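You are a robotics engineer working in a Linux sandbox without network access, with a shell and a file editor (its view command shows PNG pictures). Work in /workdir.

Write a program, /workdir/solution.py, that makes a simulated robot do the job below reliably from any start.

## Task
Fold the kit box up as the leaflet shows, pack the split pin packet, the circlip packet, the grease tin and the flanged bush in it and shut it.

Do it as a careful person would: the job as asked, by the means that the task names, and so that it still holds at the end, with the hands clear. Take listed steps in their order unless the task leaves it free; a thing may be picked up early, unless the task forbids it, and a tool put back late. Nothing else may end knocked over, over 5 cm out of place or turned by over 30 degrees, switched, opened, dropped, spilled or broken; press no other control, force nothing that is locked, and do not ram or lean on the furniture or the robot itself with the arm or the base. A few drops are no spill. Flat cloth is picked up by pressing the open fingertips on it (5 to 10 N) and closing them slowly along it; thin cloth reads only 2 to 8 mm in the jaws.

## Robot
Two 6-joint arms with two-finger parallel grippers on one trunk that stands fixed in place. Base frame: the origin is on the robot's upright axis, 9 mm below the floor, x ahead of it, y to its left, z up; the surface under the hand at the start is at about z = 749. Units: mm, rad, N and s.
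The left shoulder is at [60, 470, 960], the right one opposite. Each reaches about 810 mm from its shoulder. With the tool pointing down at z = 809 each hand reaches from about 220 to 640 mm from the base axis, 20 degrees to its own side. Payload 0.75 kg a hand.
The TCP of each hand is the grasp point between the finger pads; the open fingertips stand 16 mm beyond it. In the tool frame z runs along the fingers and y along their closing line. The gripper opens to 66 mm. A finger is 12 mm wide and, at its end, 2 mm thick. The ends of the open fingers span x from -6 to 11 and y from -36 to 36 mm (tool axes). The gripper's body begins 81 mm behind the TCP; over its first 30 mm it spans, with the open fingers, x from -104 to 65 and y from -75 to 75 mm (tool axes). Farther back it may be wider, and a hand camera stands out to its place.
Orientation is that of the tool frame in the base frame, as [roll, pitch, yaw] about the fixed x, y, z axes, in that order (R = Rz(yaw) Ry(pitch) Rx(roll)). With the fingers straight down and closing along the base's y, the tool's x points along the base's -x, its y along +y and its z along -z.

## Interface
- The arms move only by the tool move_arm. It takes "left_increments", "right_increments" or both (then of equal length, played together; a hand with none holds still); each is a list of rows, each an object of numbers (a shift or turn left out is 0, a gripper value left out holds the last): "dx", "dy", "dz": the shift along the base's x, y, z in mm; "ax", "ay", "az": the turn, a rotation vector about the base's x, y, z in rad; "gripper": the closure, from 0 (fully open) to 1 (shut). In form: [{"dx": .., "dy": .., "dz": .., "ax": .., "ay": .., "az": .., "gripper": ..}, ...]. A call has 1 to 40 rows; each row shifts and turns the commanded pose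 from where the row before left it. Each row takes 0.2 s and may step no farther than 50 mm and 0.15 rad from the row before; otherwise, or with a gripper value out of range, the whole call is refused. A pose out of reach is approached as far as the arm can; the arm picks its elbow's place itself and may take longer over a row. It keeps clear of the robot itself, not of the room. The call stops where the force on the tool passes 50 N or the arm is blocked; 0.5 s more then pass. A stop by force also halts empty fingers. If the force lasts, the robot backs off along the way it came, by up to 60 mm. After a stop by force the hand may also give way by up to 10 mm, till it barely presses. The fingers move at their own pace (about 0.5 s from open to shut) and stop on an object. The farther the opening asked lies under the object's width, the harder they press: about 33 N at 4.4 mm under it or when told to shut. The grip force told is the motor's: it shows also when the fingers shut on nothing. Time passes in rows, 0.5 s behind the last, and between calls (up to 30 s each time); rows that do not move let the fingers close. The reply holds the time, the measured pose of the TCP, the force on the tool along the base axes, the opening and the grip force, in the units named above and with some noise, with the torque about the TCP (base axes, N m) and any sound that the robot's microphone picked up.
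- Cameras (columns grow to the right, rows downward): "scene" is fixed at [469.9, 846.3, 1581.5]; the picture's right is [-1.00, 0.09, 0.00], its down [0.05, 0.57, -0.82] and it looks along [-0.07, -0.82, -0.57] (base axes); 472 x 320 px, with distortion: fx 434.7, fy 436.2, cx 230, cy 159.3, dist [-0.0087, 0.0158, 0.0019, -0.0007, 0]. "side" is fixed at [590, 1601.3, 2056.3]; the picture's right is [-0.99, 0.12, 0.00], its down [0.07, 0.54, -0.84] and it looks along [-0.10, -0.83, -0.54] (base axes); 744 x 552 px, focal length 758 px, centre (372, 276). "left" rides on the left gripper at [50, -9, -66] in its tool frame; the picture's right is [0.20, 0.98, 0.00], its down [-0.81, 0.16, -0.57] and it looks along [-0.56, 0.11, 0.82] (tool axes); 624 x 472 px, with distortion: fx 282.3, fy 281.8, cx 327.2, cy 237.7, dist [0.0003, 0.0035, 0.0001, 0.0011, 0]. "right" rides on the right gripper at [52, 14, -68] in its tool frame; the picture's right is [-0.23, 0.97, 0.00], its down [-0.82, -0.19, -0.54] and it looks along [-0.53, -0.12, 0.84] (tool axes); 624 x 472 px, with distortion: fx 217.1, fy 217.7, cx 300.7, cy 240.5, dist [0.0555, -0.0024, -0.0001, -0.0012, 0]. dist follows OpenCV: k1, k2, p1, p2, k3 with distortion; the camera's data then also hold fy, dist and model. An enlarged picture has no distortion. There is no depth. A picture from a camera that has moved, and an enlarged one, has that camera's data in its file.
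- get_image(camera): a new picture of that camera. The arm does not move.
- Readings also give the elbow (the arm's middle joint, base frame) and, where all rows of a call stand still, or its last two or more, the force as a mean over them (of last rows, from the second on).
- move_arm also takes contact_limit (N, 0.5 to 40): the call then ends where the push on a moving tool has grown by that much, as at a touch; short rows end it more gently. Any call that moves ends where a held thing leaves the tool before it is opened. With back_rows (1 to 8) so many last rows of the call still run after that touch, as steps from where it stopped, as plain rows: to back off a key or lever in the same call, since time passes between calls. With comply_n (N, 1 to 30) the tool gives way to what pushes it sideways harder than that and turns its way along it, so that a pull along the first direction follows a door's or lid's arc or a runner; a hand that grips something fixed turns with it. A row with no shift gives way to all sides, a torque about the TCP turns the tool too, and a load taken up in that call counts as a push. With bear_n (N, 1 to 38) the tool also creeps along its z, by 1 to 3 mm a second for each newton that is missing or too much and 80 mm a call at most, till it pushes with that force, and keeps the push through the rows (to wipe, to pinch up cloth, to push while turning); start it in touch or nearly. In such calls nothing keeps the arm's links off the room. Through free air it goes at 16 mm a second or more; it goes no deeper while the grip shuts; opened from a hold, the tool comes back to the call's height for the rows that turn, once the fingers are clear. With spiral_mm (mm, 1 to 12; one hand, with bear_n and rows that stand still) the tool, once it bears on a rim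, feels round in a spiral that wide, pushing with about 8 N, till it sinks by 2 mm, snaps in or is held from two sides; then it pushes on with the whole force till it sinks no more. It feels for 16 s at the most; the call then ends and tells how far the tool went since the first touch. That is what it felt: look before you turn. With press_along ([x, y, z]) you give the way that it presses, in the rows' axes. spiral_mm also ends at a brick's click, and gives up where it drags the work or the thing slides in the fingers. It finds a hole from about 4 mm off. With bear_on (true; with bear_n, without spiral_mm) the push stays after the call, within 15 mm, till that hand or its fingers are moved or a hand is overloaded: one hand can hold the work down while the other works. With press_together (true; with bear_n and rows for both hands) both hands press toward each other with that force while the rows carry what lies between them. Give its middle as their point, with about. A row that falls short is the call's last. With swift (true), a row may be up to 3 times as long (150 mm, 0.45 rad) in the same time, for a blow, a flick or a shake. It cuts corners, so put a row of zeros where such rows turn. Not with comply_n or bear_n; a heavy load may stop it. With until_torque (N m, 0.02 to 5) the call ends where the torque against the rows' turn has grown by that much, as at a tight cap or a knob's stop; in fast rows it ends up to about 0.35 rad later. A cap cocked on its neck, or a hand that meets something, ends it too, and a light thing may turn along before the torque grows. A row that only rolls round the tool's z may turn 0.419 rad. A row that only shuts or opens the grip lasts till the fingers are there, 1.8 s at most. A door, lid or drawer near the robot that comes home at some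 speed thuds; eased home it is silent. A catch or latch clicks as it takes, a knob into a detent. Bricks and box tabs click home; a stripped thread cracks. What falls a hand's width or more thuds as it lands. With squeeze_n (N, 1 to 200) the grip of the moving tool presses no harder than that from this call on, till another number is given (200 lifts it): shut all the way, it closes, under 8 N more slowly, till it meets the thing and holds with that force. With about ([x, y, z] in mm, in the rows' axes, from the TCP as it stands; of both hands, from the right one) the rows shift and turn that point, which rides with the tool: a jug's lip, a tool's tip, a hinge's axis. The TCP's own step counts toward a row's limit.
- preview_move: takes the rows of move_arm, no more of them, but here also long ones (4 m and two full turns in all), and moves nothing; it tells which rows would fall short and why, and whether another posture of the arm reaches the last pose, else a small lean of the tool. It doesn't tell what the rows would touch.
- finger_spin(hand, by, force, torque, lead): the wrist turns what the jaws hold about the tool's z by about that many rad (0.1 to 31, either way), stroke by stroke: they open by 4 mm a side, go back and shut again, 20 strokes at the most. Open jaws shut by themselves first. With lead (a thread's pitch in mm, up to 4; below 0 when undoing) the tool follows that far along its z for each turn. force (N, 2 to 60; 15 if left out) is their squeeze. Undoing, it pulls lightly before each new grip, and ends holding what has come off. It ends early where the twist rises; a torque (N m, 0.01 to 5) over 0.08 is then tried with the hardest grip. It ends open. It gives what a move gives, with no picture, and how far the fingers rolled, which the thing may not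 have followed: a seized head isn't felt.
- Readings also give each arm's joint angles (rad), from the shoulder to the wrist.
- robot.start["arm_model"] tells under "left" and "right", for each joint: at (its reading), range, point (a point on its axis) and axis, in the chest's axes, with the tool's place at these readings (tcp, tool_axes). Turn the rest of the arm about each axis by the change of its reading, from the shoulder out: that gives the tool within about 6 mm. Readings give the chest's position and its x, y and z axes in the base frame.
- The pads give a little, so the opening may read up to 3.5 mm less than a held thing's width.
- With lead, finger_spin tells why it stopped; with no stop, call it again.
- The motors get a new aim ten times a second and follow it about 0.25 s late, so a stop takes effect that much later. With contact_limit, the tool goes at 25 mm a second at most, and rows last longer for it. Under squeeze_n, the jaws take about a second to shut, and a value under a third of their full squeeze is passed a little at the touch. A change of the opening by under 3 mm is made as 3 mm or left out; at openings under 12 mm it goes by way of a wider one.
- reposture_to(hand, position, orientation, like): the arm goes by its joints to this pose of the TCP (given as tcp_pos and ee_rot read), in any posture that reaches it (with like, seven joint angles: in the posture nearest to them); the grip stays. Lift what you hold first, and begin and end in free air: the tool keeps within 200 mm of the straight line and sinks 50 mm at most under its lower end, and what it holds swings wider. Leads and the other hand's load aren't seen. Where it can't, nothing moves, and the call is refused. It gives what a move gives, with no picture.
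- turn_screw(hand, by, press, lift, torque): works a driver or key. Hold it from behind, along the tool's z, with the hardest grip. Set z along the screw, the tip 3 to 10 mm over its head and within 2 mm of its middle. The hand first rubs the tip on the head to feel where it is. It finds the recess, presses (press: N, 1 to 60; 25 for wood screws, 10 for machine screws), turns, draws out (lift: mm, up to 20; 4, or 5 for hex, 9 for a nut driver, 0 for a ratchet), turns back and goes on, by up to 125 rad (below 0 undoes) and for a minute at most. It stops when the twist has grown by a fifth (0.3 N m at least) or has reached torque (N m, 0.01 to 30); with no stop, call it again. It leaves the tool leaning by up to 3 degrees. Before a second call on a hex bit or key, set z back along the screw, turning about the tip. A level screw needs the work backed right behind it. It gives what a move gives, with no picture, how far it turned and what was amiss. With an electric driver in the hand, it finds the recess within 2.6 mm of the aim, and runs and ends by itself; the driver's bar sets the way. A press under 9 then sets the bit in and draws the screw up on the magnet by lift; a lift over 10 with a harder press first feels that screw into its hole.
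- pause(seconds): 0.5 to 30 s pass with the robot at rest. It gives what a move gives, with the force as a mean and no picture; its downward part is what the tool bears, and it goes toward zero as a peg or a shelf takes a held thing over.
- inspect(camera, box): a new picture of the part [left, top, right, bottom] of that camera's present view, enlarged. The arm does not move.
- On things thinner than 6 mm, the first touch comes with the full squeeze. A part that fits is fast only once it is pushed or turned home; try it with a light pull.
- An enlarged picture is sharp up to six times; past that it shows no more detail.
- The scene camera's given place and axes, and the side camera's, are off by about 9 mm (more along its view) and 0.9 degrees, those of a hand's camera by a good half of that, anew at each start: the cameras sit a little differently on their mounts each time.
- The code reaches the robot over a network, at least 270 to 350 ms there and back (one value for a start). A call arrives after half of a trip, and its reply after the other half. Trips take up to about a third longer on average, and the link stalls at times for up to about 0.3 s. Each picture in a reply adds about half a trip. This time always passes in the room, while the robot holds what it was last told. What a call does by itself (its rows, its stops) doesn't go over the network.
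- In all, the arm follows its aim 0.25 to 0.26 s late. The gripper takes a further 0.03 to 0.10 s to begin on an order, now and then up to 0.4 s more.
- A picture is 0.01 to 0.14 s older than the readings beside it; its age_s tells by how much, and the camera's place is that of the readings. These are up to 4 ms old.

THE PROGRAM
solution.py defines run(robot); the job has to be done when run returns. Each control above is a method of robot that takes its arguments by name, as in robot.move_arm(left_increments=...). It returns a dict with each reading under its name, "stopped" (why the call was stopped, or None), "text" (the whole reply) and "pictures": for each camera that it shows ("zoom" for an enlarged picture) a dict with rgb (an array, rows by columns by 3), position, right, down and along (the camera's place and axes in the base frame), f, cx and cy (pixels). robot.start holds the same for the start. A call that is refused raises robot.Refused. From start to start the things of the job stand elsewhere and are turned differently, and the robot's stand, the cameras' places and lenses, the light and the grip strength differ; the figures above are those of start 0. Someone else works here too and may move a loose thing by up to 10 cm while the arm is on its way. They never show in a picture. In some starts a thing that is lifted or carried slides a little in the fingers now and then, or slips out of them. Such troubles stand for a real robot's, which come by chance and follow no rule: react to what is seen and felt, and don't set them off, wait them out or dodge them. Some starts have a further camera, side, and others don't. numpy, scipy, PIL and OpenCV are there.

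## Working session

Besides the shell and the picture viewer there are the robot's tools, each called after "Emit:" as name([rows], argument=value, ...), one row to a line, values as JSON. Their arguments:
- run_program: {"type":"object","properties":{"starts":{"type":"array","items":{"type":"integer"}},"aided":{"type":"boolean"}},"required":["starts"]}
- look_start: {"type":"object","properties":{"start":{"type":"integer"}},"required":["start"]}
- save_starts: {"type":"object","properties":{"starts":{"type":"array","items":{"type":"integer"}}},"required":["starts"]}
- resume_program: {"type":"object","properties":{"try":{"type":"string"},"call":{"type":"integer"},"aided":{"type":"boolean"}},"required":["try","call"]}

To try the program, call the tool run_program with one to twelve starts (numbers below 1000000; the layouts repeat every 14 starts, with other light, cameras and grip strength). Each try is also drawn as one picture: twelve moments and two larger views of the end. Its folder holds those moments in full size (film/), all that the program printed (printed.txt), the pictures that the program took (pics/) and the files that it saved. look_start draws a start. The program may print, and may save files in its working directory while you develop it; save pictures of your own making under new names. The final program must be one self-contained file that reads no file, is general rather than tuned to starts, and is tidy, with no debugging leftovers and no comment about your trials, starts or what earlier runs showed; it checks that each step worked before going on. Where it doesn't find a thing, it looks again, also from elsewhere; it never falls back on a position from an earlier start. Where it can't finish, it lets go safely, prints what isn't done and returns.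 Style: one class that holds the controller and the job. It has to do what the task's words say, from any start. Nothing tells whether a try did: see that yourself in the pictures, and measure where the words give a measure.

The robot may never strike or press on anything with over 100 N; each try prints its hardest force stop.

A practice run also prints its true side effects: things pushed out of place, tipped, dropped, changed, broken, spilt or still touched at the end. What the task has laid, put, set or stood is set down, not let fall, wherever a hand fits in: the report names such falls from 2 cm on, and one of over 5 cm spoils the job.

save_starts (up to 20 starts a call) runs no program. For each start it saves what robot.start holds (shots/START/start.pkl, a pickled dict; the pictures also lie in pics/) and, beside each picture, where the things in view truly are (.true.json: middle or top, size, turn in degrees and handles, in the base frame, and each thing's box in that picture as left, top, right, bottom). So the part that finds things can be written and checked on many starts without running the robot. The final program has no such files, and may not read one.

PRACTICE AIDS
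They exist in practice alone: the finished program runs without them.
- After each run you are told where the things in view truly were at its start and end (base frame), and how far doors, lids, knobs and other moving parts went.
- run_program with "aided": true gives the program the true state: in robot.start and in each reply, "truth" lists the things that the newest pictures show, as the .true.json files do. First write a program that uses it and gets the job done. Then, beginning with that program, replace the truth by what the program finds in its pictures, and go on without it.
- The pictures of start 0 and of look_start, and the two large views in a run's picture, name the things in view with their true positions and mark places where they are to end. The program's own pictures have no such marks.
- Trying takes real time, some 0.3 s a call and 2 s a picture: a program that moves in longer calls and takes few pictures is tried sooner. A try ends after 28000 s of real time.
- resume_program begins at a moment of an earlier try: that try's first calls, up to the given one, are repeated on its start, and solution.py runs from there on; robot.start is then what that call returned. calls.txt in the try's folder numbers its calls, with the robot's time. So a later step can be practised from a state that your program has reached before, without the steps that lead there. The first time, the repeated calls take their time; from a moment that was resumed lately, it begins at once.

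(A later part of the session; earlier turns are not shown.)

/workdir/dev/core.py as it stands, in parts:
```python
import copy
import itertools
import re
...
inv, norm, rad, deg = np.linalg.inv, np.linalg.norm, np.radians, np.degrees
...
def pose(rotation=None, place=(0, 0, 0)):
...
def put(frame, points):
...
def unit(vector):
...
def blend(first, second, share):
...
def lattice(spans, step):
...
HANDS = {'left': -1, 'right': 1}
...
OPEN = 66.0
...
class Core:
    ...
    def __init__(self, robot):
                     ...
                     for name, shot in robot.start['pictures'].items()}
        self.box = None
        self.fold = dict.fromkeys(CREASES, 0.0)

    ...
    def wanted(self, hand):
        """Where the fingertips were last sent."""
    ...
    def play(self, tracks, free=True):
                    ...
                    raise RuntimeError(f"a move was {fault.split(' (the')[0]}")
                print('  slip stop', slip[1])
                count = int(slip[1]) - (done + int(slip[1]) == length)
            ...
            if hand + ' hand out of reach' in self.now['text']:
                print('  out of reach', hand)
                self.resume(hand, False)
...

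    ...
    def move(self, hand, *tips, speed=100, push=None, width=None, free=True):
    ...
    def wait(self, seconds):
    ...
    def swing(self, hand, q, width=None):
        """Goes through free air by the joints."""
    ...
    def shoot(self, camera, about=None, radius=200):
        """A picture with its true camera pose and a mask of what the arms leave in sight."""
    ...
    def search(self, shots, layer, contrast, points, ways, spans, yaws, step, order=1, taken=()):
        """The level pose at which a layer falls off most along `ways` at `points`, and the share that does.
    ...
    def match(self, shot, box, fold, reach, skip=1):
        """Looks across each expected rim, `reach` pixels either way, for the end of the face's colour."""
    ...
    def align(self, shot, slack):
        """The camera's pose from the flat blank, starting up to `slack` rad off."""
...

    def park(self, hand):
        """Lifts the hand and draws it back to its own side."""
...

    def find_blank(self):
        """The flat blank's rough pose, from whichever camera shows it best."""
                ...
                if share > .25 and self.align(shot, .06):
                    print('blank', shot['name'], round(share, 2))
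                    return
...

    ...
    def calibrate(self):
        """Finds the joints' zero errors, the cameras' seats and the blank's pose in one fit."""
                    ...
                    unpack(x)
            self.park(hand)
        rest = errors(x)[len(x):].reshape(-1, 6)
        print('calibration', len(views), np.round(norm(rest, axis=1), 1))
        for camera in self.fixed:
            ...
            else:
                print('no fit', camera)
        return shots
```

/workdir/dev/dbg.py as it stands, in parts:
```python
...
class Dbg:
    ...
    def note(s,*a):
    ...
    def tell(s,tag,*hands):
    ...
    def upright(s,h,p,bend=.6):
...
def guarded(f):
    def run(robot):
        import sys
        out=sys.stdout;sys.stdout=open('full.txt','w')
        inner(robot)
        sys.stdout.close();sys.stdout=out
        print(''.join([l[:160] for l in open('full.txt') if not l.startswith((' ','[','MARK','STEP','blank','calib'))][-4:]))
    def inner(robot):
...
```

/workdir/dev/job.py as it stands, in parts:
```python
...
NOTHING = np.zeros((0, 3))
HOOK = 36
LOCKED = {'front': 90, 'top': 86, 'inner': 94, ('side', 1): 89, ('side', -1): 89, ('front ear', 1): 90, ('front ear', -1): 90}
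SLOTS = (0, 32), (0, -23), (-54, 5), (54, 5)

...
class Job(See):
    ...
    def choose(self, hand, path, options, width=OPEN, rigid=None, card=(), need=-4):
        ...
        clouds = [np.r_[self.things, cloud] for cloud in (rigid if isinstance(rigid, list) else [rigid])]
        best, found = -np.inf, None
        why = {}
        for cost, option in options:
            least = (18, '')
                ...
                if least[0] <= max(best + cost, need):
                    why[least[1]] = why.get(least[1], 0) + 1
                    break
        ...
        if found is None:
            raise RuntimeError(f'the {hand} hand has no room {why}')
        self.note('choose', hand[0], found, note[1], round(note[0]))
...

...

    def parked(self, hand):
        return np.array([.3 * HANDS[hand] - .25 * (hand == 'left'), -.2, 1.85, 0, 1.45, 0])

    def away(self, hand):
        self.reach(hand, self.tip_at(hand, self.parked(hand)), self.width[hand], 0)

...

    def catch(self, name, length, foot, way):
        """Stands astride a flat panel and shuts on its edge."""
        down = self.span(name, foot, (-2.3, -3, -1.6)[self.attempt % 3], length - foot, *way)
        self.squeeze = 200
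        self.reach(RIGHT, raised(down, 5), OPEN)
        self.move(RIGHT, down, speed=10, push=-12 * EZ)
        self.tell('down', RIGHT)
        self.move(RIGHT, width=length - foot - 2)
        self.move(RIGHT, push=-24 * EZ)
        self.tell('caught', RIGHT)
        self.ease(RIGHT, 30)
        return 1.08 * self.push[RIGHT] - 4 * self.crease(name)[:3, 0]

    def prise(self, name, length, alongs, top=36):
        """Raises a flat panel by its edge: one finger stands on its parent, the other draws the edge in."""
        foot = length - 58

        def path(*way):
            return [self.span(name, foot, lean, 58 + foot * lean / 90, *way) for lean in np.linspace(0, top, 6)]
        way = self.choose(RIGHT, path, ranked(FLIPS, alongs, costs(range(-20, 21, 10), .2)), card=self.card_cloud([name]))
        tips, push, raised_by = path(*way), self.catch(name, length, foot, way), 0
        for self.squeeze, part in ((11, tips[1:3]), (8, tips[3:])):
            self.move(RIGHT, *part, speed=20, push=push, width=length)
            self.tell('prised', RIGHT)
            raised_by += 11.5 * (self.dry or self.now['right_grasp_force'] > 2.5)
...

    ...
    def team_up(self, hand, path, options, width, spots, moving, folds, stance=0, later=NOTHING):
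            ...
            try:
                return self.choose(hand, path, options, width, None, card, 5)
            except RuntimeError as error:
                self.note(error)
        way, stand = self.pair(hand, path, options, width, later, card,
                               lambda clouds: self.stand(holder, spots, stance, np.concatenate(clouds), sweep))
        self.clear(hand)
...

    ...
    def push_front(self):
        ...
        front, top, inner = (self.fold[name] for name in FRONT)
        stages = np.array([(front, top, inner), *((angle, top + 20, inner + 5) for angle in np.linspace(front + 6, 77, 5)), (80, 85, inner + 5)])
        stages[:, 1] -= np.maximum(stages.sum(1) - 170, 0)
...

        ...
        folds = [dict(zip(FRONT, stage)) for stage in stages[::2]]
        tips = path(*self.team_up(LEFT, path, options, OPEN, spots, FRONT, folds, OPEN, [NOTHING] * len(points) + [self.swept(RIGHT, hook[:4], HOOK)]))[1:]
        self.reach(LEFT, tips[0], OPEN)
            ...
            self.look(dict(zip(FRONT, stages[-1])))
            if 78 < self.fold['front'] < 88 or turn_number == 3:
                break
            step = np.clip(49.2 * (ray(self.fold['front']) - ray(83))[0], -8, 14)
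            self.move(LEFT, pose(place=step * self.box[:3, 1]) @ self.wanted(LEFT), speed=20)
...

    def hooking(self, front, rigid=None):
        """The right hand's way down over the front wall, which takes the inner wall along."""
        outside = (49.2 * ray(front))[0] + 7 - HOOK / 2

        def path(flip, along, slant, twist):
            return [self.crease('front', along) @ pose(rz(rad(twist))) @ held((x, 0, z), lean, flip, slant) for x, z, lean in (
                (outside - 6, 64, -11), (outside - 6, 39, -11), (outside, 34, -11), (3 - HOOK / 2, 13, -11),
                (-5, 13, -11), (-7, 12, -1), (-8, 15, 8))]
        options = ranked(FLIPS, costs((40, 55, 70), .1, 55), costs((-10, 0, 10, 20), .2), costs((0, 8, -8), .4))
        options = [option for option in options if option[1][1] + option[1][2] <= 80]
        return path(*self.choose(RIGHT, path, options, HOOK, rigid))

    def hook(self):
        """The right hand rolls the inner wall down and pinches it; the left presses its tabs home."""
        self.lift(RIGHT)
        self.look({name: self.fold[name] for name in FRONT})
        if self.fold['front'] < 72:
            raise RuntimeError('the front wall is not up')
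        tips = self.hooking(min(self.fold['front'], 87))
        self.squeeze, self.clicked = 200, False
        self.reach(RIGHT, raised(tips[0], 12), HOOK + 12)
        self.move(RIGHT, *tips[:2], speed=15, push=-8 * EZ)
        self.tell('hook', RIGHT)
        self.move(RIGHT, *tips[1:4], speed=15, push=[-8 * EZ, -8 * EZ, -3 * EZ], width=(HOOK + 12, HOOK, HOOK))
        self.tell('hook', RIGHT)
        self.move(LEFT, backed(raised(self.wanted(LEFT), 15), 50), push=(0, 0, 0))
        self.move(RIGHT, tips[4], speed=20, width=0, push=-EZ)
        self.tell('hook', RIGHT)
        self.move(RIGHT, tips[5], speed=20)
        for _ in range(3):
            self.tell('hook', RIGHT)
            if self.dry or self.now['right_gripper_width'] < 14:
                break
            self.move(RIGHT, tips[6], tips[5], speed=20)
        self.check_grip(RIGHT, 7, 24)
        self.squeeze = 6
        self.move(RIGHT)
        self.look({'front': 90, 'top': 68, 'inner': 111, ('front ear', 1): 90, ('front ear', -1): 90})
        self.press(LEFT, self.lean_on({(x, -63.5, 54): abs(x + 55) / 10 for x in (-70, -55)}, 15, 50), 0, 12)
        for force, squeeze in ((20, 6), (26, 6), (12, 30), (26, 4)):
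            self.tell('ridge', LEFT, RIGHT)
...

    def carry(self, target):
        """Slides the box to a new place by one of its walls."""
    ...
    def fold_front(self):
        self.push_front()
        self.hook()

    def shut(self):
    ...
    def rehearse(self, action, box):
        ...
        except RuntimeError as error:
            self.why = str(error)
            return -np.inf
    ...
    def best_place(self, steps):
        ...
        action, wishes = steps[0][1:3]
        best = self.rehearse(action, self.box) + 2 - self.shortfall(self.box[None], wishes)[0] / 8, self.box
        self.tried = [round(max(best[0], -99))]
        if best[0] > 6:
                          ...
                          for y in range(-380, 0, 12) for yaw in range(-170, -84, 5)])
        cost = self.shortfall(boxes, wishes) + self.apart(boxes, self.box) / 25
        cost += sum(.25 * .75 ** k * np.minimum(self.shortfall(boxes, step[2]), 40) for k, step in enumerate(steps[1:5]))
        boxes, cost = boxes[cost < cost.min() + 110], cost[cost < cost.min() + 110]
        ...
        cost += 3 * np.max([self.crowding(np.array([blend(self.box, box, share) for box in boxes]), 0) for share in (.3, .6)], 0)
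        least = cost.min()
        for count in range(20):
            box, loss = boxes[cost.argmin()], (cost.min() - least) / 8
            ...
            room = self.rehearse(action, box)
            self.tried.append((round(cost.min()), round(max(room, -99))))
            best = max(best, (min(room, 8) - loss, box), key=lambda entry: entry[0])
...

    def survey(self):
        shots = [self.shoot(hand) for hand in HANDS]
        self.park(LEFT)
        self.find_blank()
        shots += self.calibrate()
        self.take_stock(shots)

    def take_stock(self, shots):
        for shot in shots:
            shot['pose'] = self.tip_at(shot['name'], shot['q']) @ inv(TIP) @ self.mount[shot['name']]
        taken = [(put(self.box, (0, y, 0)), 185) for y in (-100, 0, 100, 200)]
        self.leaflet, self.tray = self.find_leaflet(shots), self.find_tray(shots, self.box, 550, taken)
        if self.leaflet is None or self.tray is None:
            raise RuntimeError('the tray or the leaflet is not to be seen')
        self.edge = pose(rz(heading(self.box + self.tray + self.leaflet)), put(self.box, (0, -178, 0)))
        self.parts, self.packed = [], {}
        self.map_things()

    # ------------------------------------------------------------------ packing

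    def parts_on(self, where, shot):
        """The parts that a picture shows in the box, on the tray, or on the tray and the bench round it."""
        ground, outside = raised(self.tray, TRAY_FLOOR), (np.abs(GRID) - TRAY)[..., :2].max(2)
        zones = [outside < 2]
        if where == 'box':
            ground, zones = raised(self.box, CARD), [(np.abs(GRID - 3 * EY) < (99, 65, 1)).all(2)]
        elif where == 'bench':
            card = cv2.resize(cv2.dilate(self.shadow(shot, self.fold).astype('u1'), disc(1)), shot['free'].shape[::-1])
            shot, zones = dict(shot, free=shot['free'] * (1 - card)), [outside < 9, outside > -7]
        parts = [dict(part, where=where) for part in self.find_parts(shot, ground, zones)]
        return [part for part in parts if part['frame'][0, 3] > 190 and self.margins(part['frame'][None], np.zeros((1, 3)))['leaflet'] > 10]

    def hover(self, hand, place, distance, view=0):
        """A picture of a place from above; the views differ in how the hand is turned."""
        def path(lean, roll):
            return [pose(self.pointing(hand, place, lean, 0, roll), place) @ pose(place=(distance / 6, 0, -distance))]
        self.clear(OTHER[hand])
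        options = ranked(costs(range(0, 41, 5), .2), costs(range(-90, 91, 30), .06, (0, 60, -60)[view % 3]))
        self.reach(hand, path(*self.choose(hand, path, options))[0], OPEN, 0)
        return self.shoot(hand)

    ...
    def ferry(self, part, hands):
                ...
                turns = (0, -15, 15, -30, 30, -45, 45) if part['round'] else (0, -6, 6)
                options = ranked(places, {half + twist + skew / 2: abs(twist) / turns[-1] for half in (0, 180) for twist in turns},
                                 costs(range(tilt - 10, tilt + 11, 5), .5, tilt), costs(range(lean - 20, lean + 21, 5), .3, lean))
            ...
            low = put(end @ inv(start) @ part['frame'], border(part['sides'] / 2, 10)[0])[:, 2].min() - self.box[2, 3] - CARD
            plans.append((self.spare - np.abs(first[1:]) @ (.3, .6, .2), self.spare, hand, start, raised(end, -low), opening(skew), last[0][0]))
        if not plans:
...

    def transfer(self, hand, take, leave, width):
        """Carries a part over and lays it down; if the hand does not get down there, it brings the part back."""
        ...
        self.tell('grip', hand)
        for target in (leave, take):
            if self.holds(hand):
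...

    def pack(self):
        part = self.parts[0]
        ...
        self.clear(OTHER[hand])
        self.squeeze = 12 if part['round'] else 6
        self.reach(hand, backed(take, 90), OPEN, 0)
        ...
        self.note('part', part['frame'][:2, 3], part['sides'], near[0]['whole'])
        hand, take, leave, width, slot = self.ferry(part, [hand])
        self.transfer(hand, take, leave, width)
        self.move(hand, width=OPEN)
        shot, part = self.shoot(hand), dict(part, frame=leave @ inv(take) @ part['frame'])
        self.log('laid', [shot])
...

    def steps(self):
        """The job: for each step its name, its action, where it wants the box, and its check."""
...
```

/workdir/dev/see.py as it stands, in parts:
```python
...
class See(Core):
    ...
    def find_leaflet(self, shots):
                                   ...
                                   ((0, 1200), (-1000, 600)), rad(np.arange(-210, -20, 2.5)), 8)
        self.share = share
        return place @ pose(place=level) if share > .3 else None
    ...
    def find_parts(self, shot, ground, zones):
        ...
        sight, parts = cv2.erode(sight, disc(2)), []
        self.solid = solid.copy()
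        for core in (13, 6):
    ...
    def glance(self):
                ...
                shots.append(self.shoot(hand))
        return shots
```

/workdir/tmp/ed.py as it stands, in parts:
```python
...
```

```bash
cd /workdir; python tmp/st.py 081 13 'part|scan|grip|laid|slip|seen|move to|SOUND' 163 | cut -c1-220;  python tmp/st.py 081 14 'part|scan|grip|laid|slip|seen|move to|SOUND' 165 | cut -c1-220; python tmp/st.py 081 11,12,13,14 'grip|laid' 154 157 | sed -e 's/.*\] \(grip\|laid\).*| /\1 /' | paste - - | cut -c1-160
```

```text
== 163
part [611 46] [46 74 ] True
[574] grip:  | l [-308 -10 20 ] e[-3 2 3] F[1 1 0] w45 g6
[582] laid: box[63 6 0] y-1 t0 | l [57 32 35] e[3 8 18 ] F[-1 -5 10] w45 g6
[588] laid: box[63 6 0] y-1 t0 | l [-304 -10 19] e[0 1 2 ] F[2 -7 5] w45 g6
pack part 3 of 4: the part did not go into the box
scan 1 [(array([604, 42]), array([45, 75]), False, 'tray'), (array([532, -8]), array([49, 56]), False, 'tray')]
move to [326 -140] -150 [-99, (1, 0), (2, 2), (2, 4), (2, 1)]
part [603 42] [45 73] True
[651] grip: box[-1 -1 0] | l [-329 -19 14] e[2 2 1] F[0 -3 1] w54 g4
slip stop 5
pack part 3 of 4: the part is not in the fingers
scan 0.74 [(array([603, 40]), array([45, 74]), False, 'tray'), (array([530, -10]), array([50, 57]), False, 'tray')]
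part [602 42] [45 74] True
[705] grip: box[0 -1 0] | l [-329 -20 10] e[1 1 0] F[1 -5 3] w56 g5
slip stop 5
pack part 3 of 4: the part is not in the fingers
scan 0.71 [(array([604, 43]), array([46, 74]), False, 'tray'), (array([531, -8]), array([49, 56]), False, 'tray')]
part [605 43] [45 74] True
[760] grip: box[-1 -1 0] | l [-333 -18 13] e[1 3 4] F[2 -4 1] w55 g5
slip stop 4
pack part 3 of 4: the part is not in the fingers
scan 0.71 [(array([607, 44]), array([47, 76]), False, 'tray'), (array([532, -8]), array([49, 57]), False, 'tray')]
part [607 44] [46 74 ] True
[817] grip: box[-1 -1 0] | l [-336 -19 14] e[0 2 5] F[0 -1 1] w48 g4
[824] laid: box[-1 -1 0] | l [-54 23 15] e[0 0 4] F[-1 -3 3] w46 g5
seen [-57 21 3 ] [46 74]
== 165
move to [302 -188] -155 [4, (0, 2), (1, 3), (1, 3), (1, 4)]
part [376 -13] [48 57] True
[706] grip: box[0 -1 0] | r [-141 -123 15] e[2 3 2] F[5 3 10] w52 g4
pack part 4 of 4: the part is not in the fingers
scan 0.83 [(array([379, -15]), array([47, 57]), False, 'tray')]
part [376 -14 ] [48 56] True
[758] grip: box[0 -1 0] | r [-141 -124 15] e[2 2 2] F[2 1 12] w47 g5
[763] laid: box[0 -1 0] | r [55 24 16] e[1 1 2] F[1 0 4] w45 g7
seen [58 24 3 ] [48 56]
== 154	grip r [-261 -29 9 ] e[-1 1 0] F[5 0 2] w50 g10
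laid r [2 32 15] e[2 0 -2] F[0 1 2] w50 g10	grip r [-184 -60 6 ] e[2 -1 -2] F[4 0 2] w42 g10
laid r [4 -21 5] e[4 2 -3] F[2 1 0] w42 g9	grip l [-270 68 12] e[1 3 2] F[-1 0 0] w38 g7
laid l [-55 13 12] e[-1 -1 1] F[-1 -6 4] w38 g7	grip r [-191 74 5] e[4 1 -4] F[5 0 1] w42 g6
laid r [56 -3 8] e[2 1 0] F[0 0 0] w42 g6	== 157
grip r [-114 -159 15] e[-2 2 0] F[0 0 3] w45 g12	laid r [2 32 14] e[2 0 -1] F[1 1 2] w45 g11
grip l [-122 -248 9] e[0 0 0] F[1 -6 10] w31 g13	laid l [1 -26 13] e[1 -3 -2] F[-1 -2 1] w32 g12
grip l [-237 -224 8] e[1 0 0] F[0 -2 3] w38 g7	laid l [-55 -6 17] e[-1 -2 -2] F[-1 -5 2] w38 g8
grip r [-191 -129 16 ] e[1 1 -3] F[-2 -1 2] w44 g5	laid r [56 -3 18] e[2 1 -1 ] F[1 0 1] w44 g4
```

```bash
cd /workdir; cat > tmp/e1.py <<'E'
from ed import sub
J='../dev/job.py'
sub(J,"HOOK = 36","HOOK = 44",
("    def catch(self","    def prise("),'''    def catch(self, name, length, foot, way):
        """Stands astride a flat panel and takes its edge off the bench; the inner finger has to bear on the card."""
        leans = ((-2.3, -1.7, -1.1), (-3, -2.2, -1.4), (-1.6, -1.2, -.8))[self.attempt % 3]
        downs = [self.span(name, foot, lean, length - foot, *way) for lean in leans]
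        self.squeeze = 200
        self.reach(RIGHT, raised(downs[0], 5), OPEN)
        for down in downs:
            if self.pressing(RIGHT):
                self.move(RIGHT, raised(down, 6), speed=20, push=(0, 0, 0), free=False)
                self.move(RIGHT, width=OPEN, free=False)
            self.move(RIGHT, down, speed=10, push=-12 * EZ)
            self.tell('down', RIGHT)
            self.move(RIGHT, width=length - foot - 2)
            self.move(RIGHT, push=-24 * EZ)
            self.tell('caught', RIGHT)
            if self.dry or self.now['right_grasp_force'] > 1.5:
                break
        self.ease(RIGHT, 30)
        push, self.squeeze = 1.08 * self.push[RIGHT] - 4 * self.crease(name)[:3, 0], (11, 16, 14)[self.attempt % 3]
        self.move(RIGHT, self.span(name, foot, 2, length - foot, *way), speed=4, push=push, width=length)
        self.tell('raised', RIGHT)
        return push

''',
("    def hooking(self","    def carry("),'''    def hooking(self, front, rigid=None):
        """The right hand's way over the front wall: the inner finger rolls it over, the outer one pushes it upright."""
        ridge = (49.2 * ray(front))[0]
        stages = ((ridge - 14, 88, 8, 54), (ridge - 28, 79, 8, 54), (ridge - 37, 65, 8, 54), (ridge - 40, 49, 8, 54), (-41, 45, 6, 40),
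                  (-36, 28, -4, 38), (-33, 9.5, -11, 36), (-5, 13, -11, 0), (-7, 12, -1, 0), (-8, 15, 8, 0))

        def path(flip, along, slant, twist):
            return [self.crease('front', along) @ pose(rz(rad(twist))) @ held((x, 0, z) + width / 2 * ray(-lean), lean, flip, slant)
                    for x, z, lean, width in stages]
        options = ranked(FLIPS, costs((40, 55, 70), .1, 55), costs((-10, 0, 10, 20), .2), costs((0, 8, -8), .4))
        options = [option for option in options if option[1][1] + option[1][2] <= 80]
        return path(*self.choose(RIGHT, path, options, HOOK, rigid))

    def hook(self):
        """The right hand rolls the inner wall down and pinches it against the front wall."""
        self.lift(RIGHT)
        self.look({name: self.fold[name] for name in FRONT})
        if self.fold['front'] < 68:
            raise RuntimeError('the front wall is not up')
        tips = inv(self.box) @ self.hooking(min(self.fold['front'], 85))
        self.squeeze, self.clicked = 200, False
        self.reach(RIGHT, self.box @ tips[0], 54, 20)
        self.move(RIGHT, *self.box @ tips[1:4], speed=20, push=np.outer((1, 5, 7), -EZ))
        self.tell('hook', RIGHT, LEFT)
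        for force in (2, 4, 6):
            self.move(RIGHT, self.wanted(RIGHT), self.box @ tips[4], speed=10, push=force * self.box[:3, 1] - 8 * EZ, width=(self.width[RIGHT], 40))
            self.tell('hook', RIGHT)
            self.look({'front': 89, 'top': 75, 'inner': 28, ('front ear', 1): 90, ('front ear', -1): 90})
            if (tips[4] - inv(self.box) @ self.tip(RIGHT))[1, 3] < 8:
                break
        else:
            raise RuntimeError('the front wall does not come upright')
        self.move(RIGHT, self.wanted(RIGHT), *self.box @ tips[5:7], speed=15, push=np.outer((8, 8, 3), -EZ) + self.box[:3, 1], width=(40, 36, 36))
        self.tell('hook', RIGHT)
        self.move(LEFT, backed(raised(self.wanted(LEFT), 15), 50), push=(0, 0, 0))
        tips = self.box @ tips
        self.move(RIGHT, tips[7], speed=20, width=0, push=-EZ)
        self.tell('hook', RIGHT)
        self.move(RIGHT, tips[8], speed=20)
        for _ in range(3):
            self.tell('hook', RIGHT)
            if self.dry or self.now['right_gripper_width'] < 14:
                break
            self.move(RIGHT, tips[9], tips[8], speed=20)
        self.check_grip(RIGHT, 7, 24)
        across = inv(self.box) @ tips[8]
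        twist = pose(place=across[:3, 3]) @ pose(rz(-np.arctan(across[0, 1] / across[1, 1]))) @ pose(place=-across[:3, 3])
        self.look(PINCHED, self.box @ twist)

    def press_ridge(self, planned):
        """The left hand presses the pinched wall's tabs home; for want of room the right draws the box back first."""
        for share in (.5, 1, None):
            try:
                tip = self.lean_on({(x, -63.5, 54): abs(x + 55) / 10 for x in (-70, -55)}, 15, 50)
                break
            except RuntimeError:
                if share is None:
                    raise
                target = blend(self.box, planned, share)
                self.move(RIGHT, target @ inv(self.box) @ self.wanted(RIGHT), speed=30)
                self.look(PINCHED, target)
        self.squeeze = 6
        self.move(RIGHT)
        self.press(LEFT, tip, 0, 12)
        for squeeze in (None, 9, 6):
            if squeeze:
                self.move(LEFT, raised(tip, 4), push=(0, 0, 0), free=False)
                for self.squeeze, width in ((200, 15), (200, 0), (200, 12.5), (squeeze, 0)):
                    self.move(RIGHT, width=width, push=(0, 0, 0), free=False)
            for force in (20, 26, 32):
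                self.tell('ridge', LEFT, RIGHT)
                if not self.clicked:
                    self.move(RIGHT, push=(14 - force) * EZ)
                    self.move(LEFT, tip, push=-force * EZ)
            if self.clicked or self.dry:
                break
        self.move(RIGHT, width=14, push=(0, 0, 0), free=False)
        self.move(LEFT, push=-22 * EZ)
        self.tell('ridge', LEFT, RIGHT)
        if not (self.clicked or self.dry):
            raise RuntimeError('the tabs did not click')
        self.move(RIGHT, width=30, free=False)
        self.move(RIGHT, backed(self.wanted(RIGHT), 60))
        self.lift(LEFT)
        self.look(LOCKED)
        if self.fold['front'] > 78:
            self.fold.update(LOCKED)
            self.fast = set(LOCKED)

''',
"SLOTS = (0","PINCHED = {'front': 90, 'top': 68, 'inner': 111, ('front ear', 1): 90, ('front ear', -1): 90}\nSLOTS = (0",
"""        self.push_front()
        self.hook()
""","""        planned = self.box
        self.push_front()
        self.hook()
        self.press_ridge(planned)
""",
"[self.swept(RIGHT, hook[:4], HOOK)]","[self.swept(RIGHT, hook[:7:3], HOOK)]",
"if 78 < self.fold['front'] < 88 or","if 74 < self.fold['front'] < 86 or",
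"ray(83))[0], -8, 14)","ray(80))[0], -8, 14)",
"np.linspace(front + 6, 77, 5)), (80, 85, inner + 5)])","np.linspace(front + 6, 74, 5)), (77, 85, inner + 5)])",
"""        best, found = -np.inf, None
        why = {}
""","""        if self.attempt:
            extras = np.random.default_rng(self.attempt).uniform(0, 2, len(options))
            options = sorted(((cost + extra, option) for (cost, option), extra in zip(options, extras)), key=lambda entry: entry[0])
        best, found = -np.inf, None
        why = {}
""",
"""        best = self.rehearse(action, self.box) + 2 - self""","""        stuck = self.attempt in (2, 4) and not (self.parts or self.packed)
        best = self.rehearse(action, self.box) + 2 - 20 * stuck - self""",
"self.apart(boxes, self.box) / 25\n","self.apart(boxes, self.box) / 25 + 60 * stuck * (self.apart(boxes, self.box) < 50)\n",
# packing
"self.squeeze = 12 if part['round'] else 6","self.squeeze = 12 if part['round'] else 9",
"half + twist + skew / 2","half + twist + skew / 4",
"raised(end, -low), opening(skew), last[0][0]))","raised(end, -low), opening(skew), skew, last[0][0]))",
("    def transfer(self","        for target in (leave, take):"),'''    def grasp(self, hand, part, take, width, skew):
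        """Shuts the fingers on a part; one that is caught askew is turned where it lies and taken anew."""
        self.reach(hand, raised(take, 25), width, 0)
        self.move(hand, take, speed=30, free=False)
        self.move(hand, width=0, free=False)
        self.wait(1)
        self.tell('grip', hand)
        caught = self.now[hand + '_gripper_width']
        if skew and caught > part['sides'][0] + 3.5:
            angle = np.sign(skew) * min(2.6 * (caught + 2 - part['sides'][0]), 28)
            self.move(hand, pose(rz(rad(angle)) @ take[:3, :3], take[:3, 3]), speed=20, free=False)
            if self.now[hand + '_gripper_width'] > caught - 4:
                self.move(hand, width=width, free=False)
            self.move(hand, take, speed=20, free=False)
            self.move(hand, width=0, free=False)
            self.wait(1)
            self.tell('grip', hand)

    def transfer(self, hand, take, leave):
        """Carries a part over and lays it down; if the hand does not get down there, it brings the part back."""
''',
"""        hand, take, leave, width, slot = self.ferry(part, [hand])
        self.transfer(hand, take, leave, width)
""","""        hand, take, leave, width, skew, slot = self.ferry(part, [hand])
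        self.grasp(hand, part, take, width, skew)
        self.transfer(hand, take, leave)
""")
E
cd tmp; python e1.py; cat dry.py; grep -n "box\[" ../runs/081_start163/full.txt | sed -n '/\[5[4-9][0-9]\]/p' | cut -c1-120; sed -n '574,583p' ../runs/081_start163/calls.txt
```

```text
from map import *
LAY=pickle.load(open('/workdir/tmp/layouts.pkl','rb'))
f=lambda P:'(%d,%d,%d)'%(*P[:2,3],round(deg(heading(P))))
def setup(i):
    l=LAY[i];s=fresh(0,0,0,{});s.box,s.tray,s.leaflet=l['box'],l['tray'],l['leaflet']
    yaw=np.angle(sum(np.exp(1j*heading(x)) for x in(s.box,s.tray,s.leaflet)))
    s.edge=pose(rz(yaw),put(s.box,(0,-178,0)));s.map_things();s.packed={}
    s.parts=sorted([dict(frame=pose(rz(rad(w+90)),(*c[:2],s.box[2,3]+3.5)),sides=np.sort(z[:2]),round=k>1,where='tray') for k,(c,w,z) in enumerate(l['parts'])],key=lambda p:(not p['round'],-p['sides'][1]));return s
FROM=int(os.environ.get('FROM',0));TO=int(os.environ.get('TO',99))
def job(i):
    s=setup(i);t=time.time();o=f'{i} {f(s.box)}:';steps=s.steps()
    if FROM: s.fold.update({6:F2,7:{**F2,'top':38,'inner':2},8:F3,11:{**F3,('wing',1):102,('wing',-1):102,'back':38,'lid':6,'flap':45},15:{**F3,('wing',1):102,('wing',-1):102,'back':float(os.environ.get('BACK',38)),'lid':float(os.environ.get('LID',6)),'flap':45}}[FROM])
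    for k,st in list(enumerate(steps))[FROM:TO]:
        target=s.best_place(steps[k:]);tag=''.join(w[0] for w in st[0].replace('fold the ','').replace(' the','').split())
        try:
            if s.apart(target,s.box)>=12:
                o+=' ->%s%s'%(f(target),'[%d]'%(len(s.tried)-1))+('!%d'%c if (c:=max(s.crowding(np.array([blend(s.box,target,a) for a in(.25,.5,.75,1)]),0)))>0 else '');s.relocate(target)
            s.spare=18;st[1](s);o+=' %s%d'%(tag[:3].rstrip('1234'),s.spare)
            if tag[0]=='p':
                h,a,b,w,k=s.ferry(s.parts[0],HANDS);o+=h[0];p=s.parts.pop(0);s.packed[k]=dict(p,frame=pose(place=(*put(inv(s.box),b[:3,3])[:2],3)));s.map_things()
        except RuntimeError as e: o+=f' {tag} FAIL {e}';break
    return o+' %ds'%(time.time()-t)
if __name__=='__main__':
    with Pool(2) as p:
        for o in p.imap(job,[int(a) for a in sys.argv[1:]] or range(14)): print(o,flush=True)
173:[550] grip: box[0 0 0] y-0 t0 | r [-202.9 -106.3 10.2] e[-3.1 -1.3 1.7] F[0 0 5] w30 g11
174:[556] laid: box[0 0 0] y-0 t0 | r [ 0.6 31.5 13.2] e[ 0.6 -0.5 0. ] F[ 2 -1 5] w30 g11
182:[574] grip: box[0 0 0] y-0 t0 | l [-307.7 -9.5 20. ] e[-3. 1.5 2.7] F[1 1 0] w45 g6
183:[582] laid: box[63 6 0] y-1 t0 | l [56.8 31.5 34.8] e[ 2.8 8.5 18. ] F[-1 -5 10] w45 g6
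184:[588] laid: box[63 6 0] y-1 t0 | l [-304.3 -9.6 19.3] e[0.5 1.4 2. ] F[ 2 -7 5] w45 g6
574 1213.2 s pause
575 1215.1 s move_arm
576 1221.4 s move_arm
577 1227.2 s move_arm
578 1229.1 s move_arm
579 1230.2 s move_arm
580 1231.3 s move_arm
581 1232.4 s move_arm
582 1235.7 s move_arm
583 1237.5 s move_arm
```

```bash
cd /workdir/tmp; cat > e2.py <<'E'
from ed import sub
J='../dev/job.py'
sub(J,"((11, tips[1:3]), (8, tips[3:]))","((self.squeeze, tips[1:3]), (8, tips[3:]))",
("    def transfer(self","    def pack("),'''    def transfer(self, hand, take, leave):
        """Lays a part down at a pose given in the box; if the hand does not get down there, it brings the part back."""
        for target in (self.box @ leave, take):
            if self.holds(hand):
                self.move(hand, raised(self.wanted(hand), 30), speed=50, push=(0, 0, 0), free=False)
            if self.holds(hand):
                self.reach(hand, raised(target, 55), 0, 15)
            if self.holds(hand) and target is not take:
                self.look()
                target = self.box @ leave
                self.move(hand, raised(target, 50))
            if not self.holds(hand):
                raise RuntimeError('the part is not in the fingers')
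            self.move(hand, target, speed=25, push=-2 * EZ)
            self.tell('laid', hand)
            if (self.tip(hand) - target)[2, 3] < 12:
                break
        self.move(hand, width=self.now[hand + '_gripper_width'] + 8, push=(0, 0, 0), free=False)
        self.move(hand, raised(target, 75), speed=60)
        if target is take:
            raise RuntimeError('the part did not go into the box')

''',
"""        self.transfer(hand, take, leave)
""","""        leave = inv(self.box) @ leave
        self.transfer(hand, take, leave)
""","frame=leave @ inv(take)","frame=self.box @ leave @ inv(take)")
sub('dry.py',"h,a,b,w,k=","h,a,b,w,_,k=")
E
python e2.py; FROM=6 TO=8 python dry.py
```

```text
0 (269,-138,-136): ->(374,-188,-145)[1]!3 cfw6 lfw5 28s
1 (300,-205,-140): ->(362,-236,-150)[2] cfw5 lfw5 33s
2 (290,-85,-145): ->(362,-128,-150)[1] cfw7 lfw9 12s
3 (308,-150,-95): ->(350,-212,-160)[3] cfw5 lfw4 34s
4 (301,-158,-121): ->(362,-164,-150)[1] cfw6 lfw5 27s
5 (402,-77,-121): cfw4 lfw9 9s
6 (302,-199,-142): ->(422,-248,-115)[1]!11 cfw12 lfw8 18s
7 (355,-266,-106): ->(374,-308,-145)[5] cfw3 ->(362,-272,-140)[8] lfw0 62s
8 (341,-181,-128): ->(362,-188,-150)[2] cfw5 lfw7 31s
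9 (357,-153,-129): ->(362,-152,-155)[1] cfw9 lfw6 9s
10 (372,-288,-97): ->(374,-272,-140)[4] cfw5 ->(374,-248,-140)[5] lfw4 79s
11 (343,-208,-101): ->(338,-296,-160)[4] cfw5 ->(338,-236,-160)[14] lfw-3 85s
12 (314,-124,-106): ->(362,-164,-155)[3] cfw5 lfw7 37s
13 (362,-285,-101): ->(374,-308,-140)[3] cfw3 ->(386,-260,-115)[2] lfw5 41s
```

```bash
cd /workdir/tmp; cat > w2.py <<'E'
from dry import *
def go(a):
    i,b=a;s=setup(i);s.fold.update({**F2,'top':33,'inner':2});s.box=pose(rz(rad(b[2])),(*b[:2],s.box[2,3]));out=[f'L{i} tray {f(s.tray)} leaf {f(s.leaflet)}']
    R0=type(s).rehearse
    def R(self,action,box):
        notes=[];self.why='';type(s).note=lambda _,*a:notes.append(a)
        r=R0(self,action,box);low=[(n[1],n[2],n[3],n[4]) for n in notes if n[0]=='choose' and abs(n[4]-r)<.6]
        out.append(f'  {f(box)} crowd {self.crowding(box[None],18)[0]:.0f} {r:.0f} {self.why[:90]} {len(notes)} {low[-1:]}');return r
    type(s).rehearse=R;s.best_place(s.steps()[7:]);type(s).rehearse=R0;return '\n'.join(out)
if __name__=='__main__':
    with Pool(2) as p:
        for o in p.imap(go,[(7,(374,-308,-145)),(11,(338,-296,-160)),(13,(374,-308,-140)),(10,(374,-272,-140))]): print(o)
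E
python w2.py
```

```text
L7 tray (393,4,-103) leaf (624,-512,-105)
  (374,-308,-145) crowd 1 -inf the hands have no room 1 []
  (362,-272,-140) crowd 2 0  15 [('l', ((-70, -63.5, 54), 60, -10, -90), 'limits', 1)]
  (362,-260,-130) crowd 2 -inf the card would meet the platform 1 []
  (350,-272,-145) crowd 3 -inf the card would meet the platform 1 []
  (362,-284,-135) crowd 1 -inf the card would meet the platform 1 []
  (350,-260,-135) crowd 6 -inf the card would meet the platform 1 []
  (374,-236,-115) crowd 5 1  15 [('l', (-85, 30, 20, -20, -15), 'platform', 1)]
  (338,-272,-150) crowd 3 -inf the right hand has no room {'platform': 33, 'limits': 20, 'thing': 13} 0 []
  (374,-260,-135) crowd 11 1  15 [('l', (-60, 40, 20, -10, -15), 'thing', 1)]
L11 tray (333,54,-103) leaf (640,-336,-115)
  (338,-296,-160) crowd 0 -inf the hands have no room 1 []
  (338,-236,-160) crowd 5 -3  11 [('l', (-85, 30, 20, -10, 0), 'thing', -4)]
  (326,-236,-165) crowd 1 -3  13 [('l', (-85, 35, 20, -10, 0), 'thing', -3)]
  (350,-236,-155) crowd 7 -inf the hands have no room 1 []
  (350,-248,-150) crowd 5 -3  15 [('l', ((-70, -63.5, 54), 50, -20, 90), 'thing', -3)]
  (314,-224,-170) crowd 7 -4  5 [('l', (-85, 40, 20, 10, -30), 'thing', -4)]
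  (350,-236,-165) crowd 6 -inf the hands have no room 1 []
  (362,-212,-170) crowd 10 -inf the hands have no room 1 []
  (326,-236,-155) crowd 2 -inf the card would meet the platform 1 []
  (338,-260,-155) crowd 0 -inf the right hand has no room {'thing': 15, 'limits': 18, 'platform': 33} 0 []
  (338,-236,-170) crowd 1 -inf the hands have no room 1 []
  (326,-260,-160) crowd 0 -4  15 [('l', ((-55, -63.5, 54), 60, -20, 90), 'limits', -4)]
  (350,-236,-145) crowd 8 -inf the card would meet the platform 1 []
  (314,-236,-160) crowd 3 -inf the card would meet the platform 1 []
  (362,-248,-160) crowd 0 -inf the right hand has no room {'thing': 38, 'limits': 7, 'platform': 15, 'wrist': 6} 13 []
L13 tray (405,-4,-95) leaf (672,-424,-102)
  (374,-308,-140) crowd 0 -inf the hands have no room 1 []
  (386,-248,-110) crowd 3 3  15 [('l', (-85, 30, 10, -20, -30), 'thing', 3)]
  (386,-260,-115) crowd 8 6  15 [('l', (-85, 30, 20, -10, -30), 'thing', 6)]
L10 tray (373,54,-100) leaf (656,-560,-110)
  (374,-272,-140) crowd 0 4  15 [('l', ((-70, -63.5, 54), 55, -10, -90), 'limits', 4)]
  (374,-236,-145) crowd 0 1  15 [('l', (-85, 35, 20, -20, 0), 'thing', 1)]
  (362,-236,-150) crowd 0 -0  15 [('l', (-85, 35, 20, 0, -30), 'thing', 0)]
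  (350,-236,-155) crowd 0 -1  15 [('r', (1, 70, 0, -8), 'platform', -1)]
  (338,-224,-165) crowd 4 -inf the hands have no room 1 []
  (374,-248,-140) crowd 0 5  15 [('l', ((-70, -63.5, 54), 55, -10, 90), 'limits', 5)]
```

```bash
cd /workdir/tmp; cat > e3.py <<'E'
from ed import sub
J='../dev/job.py'
sub(J,"""        least = cost.min()
""","""        cost += np.random.default_rng(0).uniform(0, 4 * self.attempt, len(cost))
        least = cost.min()
""",
"""    def steps(self):""","""    def run(self):
        left = ['find the box, the tray and the leaflet']
        try:
            self.survey()
            left = self.work()
            if left:
                self.let_go()
            for hand in HANDS:
                self.clear(hand)
        except (RuntimeError, self.robot.Refused) as error:
            print(error)
        print('Not done: ' + ', '.join(left) if left else 'The box is folded, packed and shut.')

    def steps(self):""")
open('../dev/see.py','a').write('''
    def look(self, expect=(), place=None):
        """Brings the box's place and folds up to date, from what is expected and what the cameras show."""
        self.fold.update(expect)
        self.box = self.box if place is None else place
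        if not self.dry:
            self.fit(self.glance(), list(expect))
''')
E
python e3.py
cat > build.py <<'E'
# merges dev/core.py, see.py, job.py into one file with one class: build.py OUT
import re,sys
heads,bodies,attrs=[],[],[]
for n in('core','see','job'):
    t=open(f'/workdir/dev/{n}.py').read();t=re.sub(r'from (core|see) import \*\n+','',t)
    m=re.search(r'^class \w+.*:\n',t,re.M);heads.append(t[:m.start()].rstrip());b=t[m.end():]
    i=re.search(r'^    (def |@|# ---)',b,re.M).start();attrs+=[l for l in b[:i].splitlines() if l.strip() and '"""' not in l];bodies.append(b[i:].rstrip())
t=heads[0]
for h in heads[1:]: t+='\n\n\n'+h
t+='\n\n\nclass KitBox:\n    """Controls the two arms, and folds, packs and shuts the kit box."""\n\n'+'\n'.join(attrs)+'\n\n'+'\n\n'.join(bodies)+'\n\n\ndef run(robot):\n    KitBox(robot).run()\n'
t='\n'.join(l for l in t.split('\n') if not re.match(r'\s*self\.(tell|snap|mark|note|log|begin)\(',l) and not l.endswith('# dev'))
compile(t,'x','exec');open(sys.argv[1],'w').write(t)
print(t.count('\n'),'lines; longest',max(map(len,t.split('\n'))),'; prints',t.count('print('))
E
cat > e4.py <<'E'
from ed import sub
J='../dev/job.py';C='../dev/core.py';S='../dev/see.py'
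import re
for p,keys in((C,["print('  slip stop'","print('  out of reach'","print('blank'","print('calibration'"]),(S,['self.share = share','self.solid = ']),(J,['why = {}','why[least[1]] =','self.why = ','self.tried = ','self.tried.append'])):
    L=open(p).read().split('\n');open(p,'w').write('\n'.join(l+'  # dev' if l.strip().startswith(tuple(keys)) else l for l in L))
sub(J,"""            raise RuntimeError(f'the {hand} hand has no room {why}')""","""            self.note(why)
            raise RuntimeError(f'the {hand} hand has no room')""",
"""            try:
                return self.choose(hand, path, options, width, None, card, 5)
            except RuntimeError as error:
                self.note(error)
""","""            with contextlib.suppress(RuntimeError):
                return self.choose(hand, path, options, width, None, card, 5)
""","""        except RuntimeError as error:
            self.why = str(error)  # dev
""","""        except RuntimeError:
""")
sub(C,"import copy\n",'"""Folds the kit box, packs the four parts from the tray into it and shuts it."""\nimport contextlib\nimport copy\n',
"""            else:
                print('no fit', camera)""","""            else:  # dev
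                print('no fit', camera)  # dev""")
E
python e4.py; python build.py /workdir/tmp/final.py; python -m pyflakes final.py 2>&1 | head; grep -h "calibration\|no fit" ../runs/08[1]_*/full.txt ../runs/078_*/full.txt | cut -c1-130
```

```text
1949 lines; longest 157 ; prints 4
python3.13: No module named pyflakes
calibration 16 [1.2 1.6 1.  1.  1.9 0.9 1.3 1.2 2.  1.4 1.4 1.3 1.2 1.3 1.2 2.1]
calibration 14 [6.1 3.4 1.4 1.3 1.3 0.7 1.7 1.1 1.7 1.4 1.2 2.6 0.9 2. ]
calibration 18 [1.5 2.7 1.4 1.2 1.1 0.9 1.2 0.8 1.5 1.1 1.3 2.  2.1 1.7 1.8 1.6 1.2 0.9]
calibration 18 [1.2 1.4 1.9 0.9 1.5 2.5 1.6 1.  1.4 1.  1.7 1.6 1.3 1.7 2.1 1.7 1.3 1.7]
calibration 17 [2.3 1.3 2.1 1.7 1.7 2.4 1.1 1.7 2.  2.3 1.2 1.3 0.9 2.  4.2 1.5 2.3]
calibration 18 [2.4 2.  1.7 1.6 1.4 2.5 1.2 1.  1.  2.3 1.4 1.1 1.6 1.6 1.  1.9 1.1 1.7]
calibration 18 [1.7 1.  0.6 0.8 1.3 1.4 1.8 1.1 0.8 1.7 2.8 2.2 0.7 1.4 2.  2.1 1.7 2.5]
calibration 18 [2.1 2.1 2.3 1.7 2.7 2.3 1.4 1.6 1.8 2.  1.8 1.6 1.3 1.9 1.5 1.  2.7 1.2]
no fit scene
calibration 18 [3.1 3.7 5.6 1.4 2.8 2.3 1.4 2.2 2.  0.8 0.9 0.6 1.3 1.5 1.1 1.6 1.6 0.8]
calibration 18 [3.  3.4 3.1 3.  4.2 2.7 4.4 2.4 1.9 2.  2.  4.2 4.  3.  1.5 3.3 3.9 3. ]
calibration 18 [1.1 0.9 1.2 0.7 0.7 1.3 1.4 1.1 1.  2.1 1.6 1.7 1.2 1.3 2.5 2.3 1.2 1.3]
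calibration 18 [1.6 1.7 2.  1.2 1.6 0.6 0.5 1.6 0.7 2.  2.2 1.6 2.1 1.8 0.9 0.8 1.4 1.5]
calibration 18 [2.6 3.  2.9 2.7 1.2 2.  2.2 1.3 2.1 2.  2.8 2.  1.5 1.5 2.  2.4 2.2 1.4]
calibration 18 [26.2  2.1  0.7  1.9  0.7  1.3  0.8  0.8  0.6  1.4  1.5  0.9  0.3  1.   1.   2.4  1.1  0.9]
calibration 18 [1.5 1.5 1.7 2.3 2.4 1.2 2.  1.5 0.9 0.8 0.8 2.3 1.6 0.4 0.9 1.3 1.4 1.8]
calibration 18 [2.8 2.9 3.2 4.9 3.1 2.  2.1 2.7 2.1 1.3 1.2 0.6 0.8 0.9 1.4 1.1 1.1 1. ]
calibration 18 [1.4 1.9 2.7 1.  2.4 1.6 1.3 1.1 1.3 0.9 2.  1.5 1.  0.8 1.  1.5 1.7 1.2]
calibration 18 [2.7 3.  3.1 3.1 4.3 4.5 5.2 2.  1.8 1.8 2.4 2.8 3.1 2.5 2.2 3.8 2.3 2.4]
no fit scene
```

```bash
cd /workdir; a=$(ls runs/081_start164/pics/*zoom.png | head -1); b=$(ls runs/078_start153/pics/*zoom.png | head -1); python tmp/mont.py tmp/m.png 2 0.9 $a $b; ls runs/081_start164/pics/*zoom.png | head -3;  for d in runs/081_*; do echo -n "$(ls $d/pics | grep -c '000_.*png') "; done
```

```text
runs/081_start164/pics/080_zoom.png
runs/081_start164/pics/081_zoom.png
runs/081_start164/pics/101_zoom.png
4 4 4 4 4 4 5 4 4 4 
```

View /workdir/tmp/m.png

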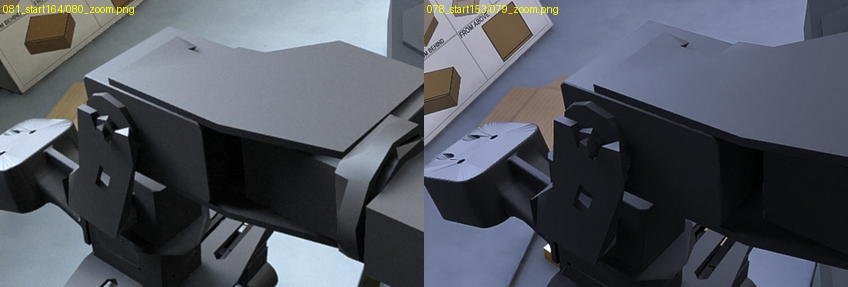

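```bash
cd /workdir; for d in runs/081_* runs/078_*; do n=${d#*start}; echo -n "$n(L$((n%14))): $(ls $d/pics | grep '^000_.*png' | sed 's/000_//;s/.png//' | grep -v 'left\|right' | tr '\n' ' ') $(python -c "
import json,glob
print([[round(v) for v in json.load(open(f))['position']] for f in sorted(glob.glob('$d/pics/000_s*.json'))])")"; echo; done; for d in shots/*; do ls $d/pics | grep -c side; done | sort | uniq -c
```

```text
154(L0): scene side  [[-437, -443, 1897], [765, 721, 2208]]
156(L2): scene side  [[375, 1222, 1932], [765, 821, 1692]]
157(L3): scene side  [[130, 948, 1540], [538, -946, 1368]]
158(L4): scene side  [[853, 472, 1362], [748, 1244, 1727]]
160(L6): scene side  [[-415, -270, 1580], [629, 883, 1575]]
161(L7): scene side  [[-7, -977, 1353], [782, 658, 1710]]
163(L9): scene side  [[972, 817, 2160], [666, 323, 1669]]
164(L10): scene side  [[248, 554, 1420], [763, -938, 1450]]
165(L11): scene side  [[-277, -536, 1850], [510, 463, 1476]]
167(L13): scene side  [[716, -818, 1464], [257, 1043, 1939]]
141(L1): scene side  [[659, 650, 1793], [-311, -424, 1596]]
143(L3): scene side  [[818, 185, 1660], [-84, -480, 1660]]
146(L6): scene side  [[671, 619, 1871], [-620, -169, 1871]]
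147(L7): scene side  [[1020, 126, 1935], [59, 287, 1619]]
149(L9): scene side  [[837, 784, 1669], [-603, -476, 1670]]
151(L11): scene side  [[264, 899, 1478], [-528, -618, 2159]]
152(L12): scene side  [[202, -842, 1348], [245, 692, 1348]]
153(L13): scene side  [[288, 524, 1379], [202, 1151, 1781]]
     34 3
```

```bash
cd /workdir/tmp; cat > e5.py <<'E'
from ed import sub
import re
J='../dev/job.py';C='../dev/core.py';S='../dev/see.py'
sub(C,("    def park(self","    def find_blank"),"",
"            self.park(hand)\n","""            self.swing(hand, self.rest[hand])
            if sum(view[0] == hand for view in views) < 4:
                raise RuntimeError(f'the {hand} camera has too few views of the blank')
""",
("        rest = errors(x)[len(x):]","        return shots"),"""        misfits = norm(errors(x)[len(x):].reshape(-1, 6), axis=1)
        print('calibration', len(views), np.round(misfits, 1))  # dev
        if np.percentile(misfits, 80) > 8 or misfits[-1] > 15:
            raise RuntimeError('the views of the blank do not agree')
""",
"        self.box = None\n","""        self.rest = {'left': np.array([-.55, -.2, 1.85, 0, 1.45, 0]), 'right': np.array([.3, -.2, 1.85, 0, 1.45, 0])}
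        self.box = None
""")
sub(J,("    def parked(self","    def away("),"",
("    def survey(self","    def take_stock"),'''    def survey(self):
        """Calibrates the arms and the cameras on the flat blank, and finds the tray and the leaflet."""
        shots = [self.shoot(hand) for hand in HANDS]
        self.swing(LEFT, self.rest[LEFT])
        for left in (2, 1, 0):
            try:
                self.find_blank()
                self.take_stock(shots + self.calibrate())
                break
            except RuntimeError as error:
                if not left:
                    raise
                print(f'survey: {error}')
                shots = list(self.look_round())
        self.find_rests()
        for camera in list(self.fixed):
            shot = self.shoot(camera, put(self.box, (0, 50, 0)), 240)
            if self.align(shot, .04):
                self.fixed[camera] = shot['pose']
            else:
                print('no fit', camera)  # dev
                del self.fixed[camera]

    def look_round(self):
        for hand, side in HANDS.items():
            for waist in (1, .6, .2):
                self.swing(hand, np.array([side * waist, -.2, 1.5, 0, 1.75, 0]))
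                yield self.shoot(hand)
            self.swing(hand, self.rest[hand])

    def find_rests(self):
        """Turns each resting arm out of the fixed cameras' view of the box."""
        marks, eyes = put(self.box, lattice([(-150, 150), (-170, 290), (0, 0)], 60)), [eye[:3, 3] for eye in self.fixed.values()]
        for hand, side in HANDS.items():
            options = []
            for waist in np.linspace(self.rest[hand][0], -.25 * side, 4):
                q = np.r_[waist, self.rest[hand][1:]]
                cloud = self.arm_cloud(hand, q)[:, None]
                hidden = sum((norm(np.cross(cloud - eye, unit(marks - eye)), axis=2).min(0) < 40).mean() for eye in eyes)
                if not options or self.room(hand, q, OPEN, self.things, ())[0] > 30:
                    options.append((hidden + .05 * len(options), q))
            self.rest[hand] = min(options, key=lambda option: option[0])[1]
            self.swing(hand, self.rest[hand])

''')
t=open(J).read();t=re.sub(r'self\.parked\((\w+(\[hand\])?)\)',r'self.rest[\1]',t);open(J,'w').write(t)
E
python e5.py; grep -n "parked\|\.park(" *.py ../dev/*.py | grep -v "^final\|^e[0-9]" | cut -c1-150; sed -n '/def calibrate/,/^$/p' ../dev/core.py
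```

```text
core_v1.py:621:            self.park(hand)
core_v2.py:635:            self.park(hand)
core_v3.py:635:            self.park(hand)
job_v1.py:125:            across = a + shares * (b - a) + 4 * detour * shares * (1 - shares) * (self.parked(hand) - (a + b) / 2)
job_v1.py:136:    def parked(self, hand):
job_v1.py:140:        self.reach(hand, self.tip_at(hand, self.parked(hand)), self.width[hand], 0)
job_v1.py:259:        if np.abs(self.goal[hand] - self.parked(hand)).max() > .05:
job_v2.py:137:            across = a + shares * (b - a) + 4 * detour * shares * (1 - shares) * (self.parked(hand) - (a + b) / 2)
job_v2.py:147:    def parked(self, hand):
job_v2.py:151:        self.reach(hand, self.tip_at(hand, self.parked(hand)), self.width[hand], 0)
job_v2.py:273:        if np.abs(self.goal[hand] - self.parked(hand)).max() > .05:
job_v2.py:609:        double.goal, double.width = {hand: self.parked(hand) for hand in HANDS}, dict(self.width)
job_v2.py:687:        self.park(LEFT)
job_v2.py:745:            self.spare, rigid = 18, self.arm_cloud(OTHER[hand], self.parked(OTHER[hand]))
job_v3.py:151:            across = a + shares * (b - a) + 4 * detour * shares * (1 - shares) * (self.parked(hand) - (a + b) / 2)
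job_v3.py:161:    def parked(self, hand):
job_v3.py:165:        self.reach(hand, self.tip_at(hand, self.parked(hand)), self.width[hand], 0)
job_v3.py:293:        if np.abs(self.goal[hand] - self.parked(hand)).max() > .05:
job_v3.py:640:        double.goal, double.width = {hand: self.parked(hand) for hand in HANDS}, dict(self.width)
job_v3.py:724:        self.park(LEFT)
job_v3.py:784:            self.spare, rigid = 18, self.arm_cloud(OTHER[hand], self.parked(OTHER[hand]))
    def calibrate(self):
        """Finds the joints' zero errors, the cameras' seats and the blank's pose in one fit."""
        told, rough, views, shots = dict(self.mount), self.box, [], []
        spread = np.r_[np.tile([.03, .015, .02, .05, .05, .05, .008, .008, .008, 4, 4, 4], 2), .1, 30, 30, 20]
```

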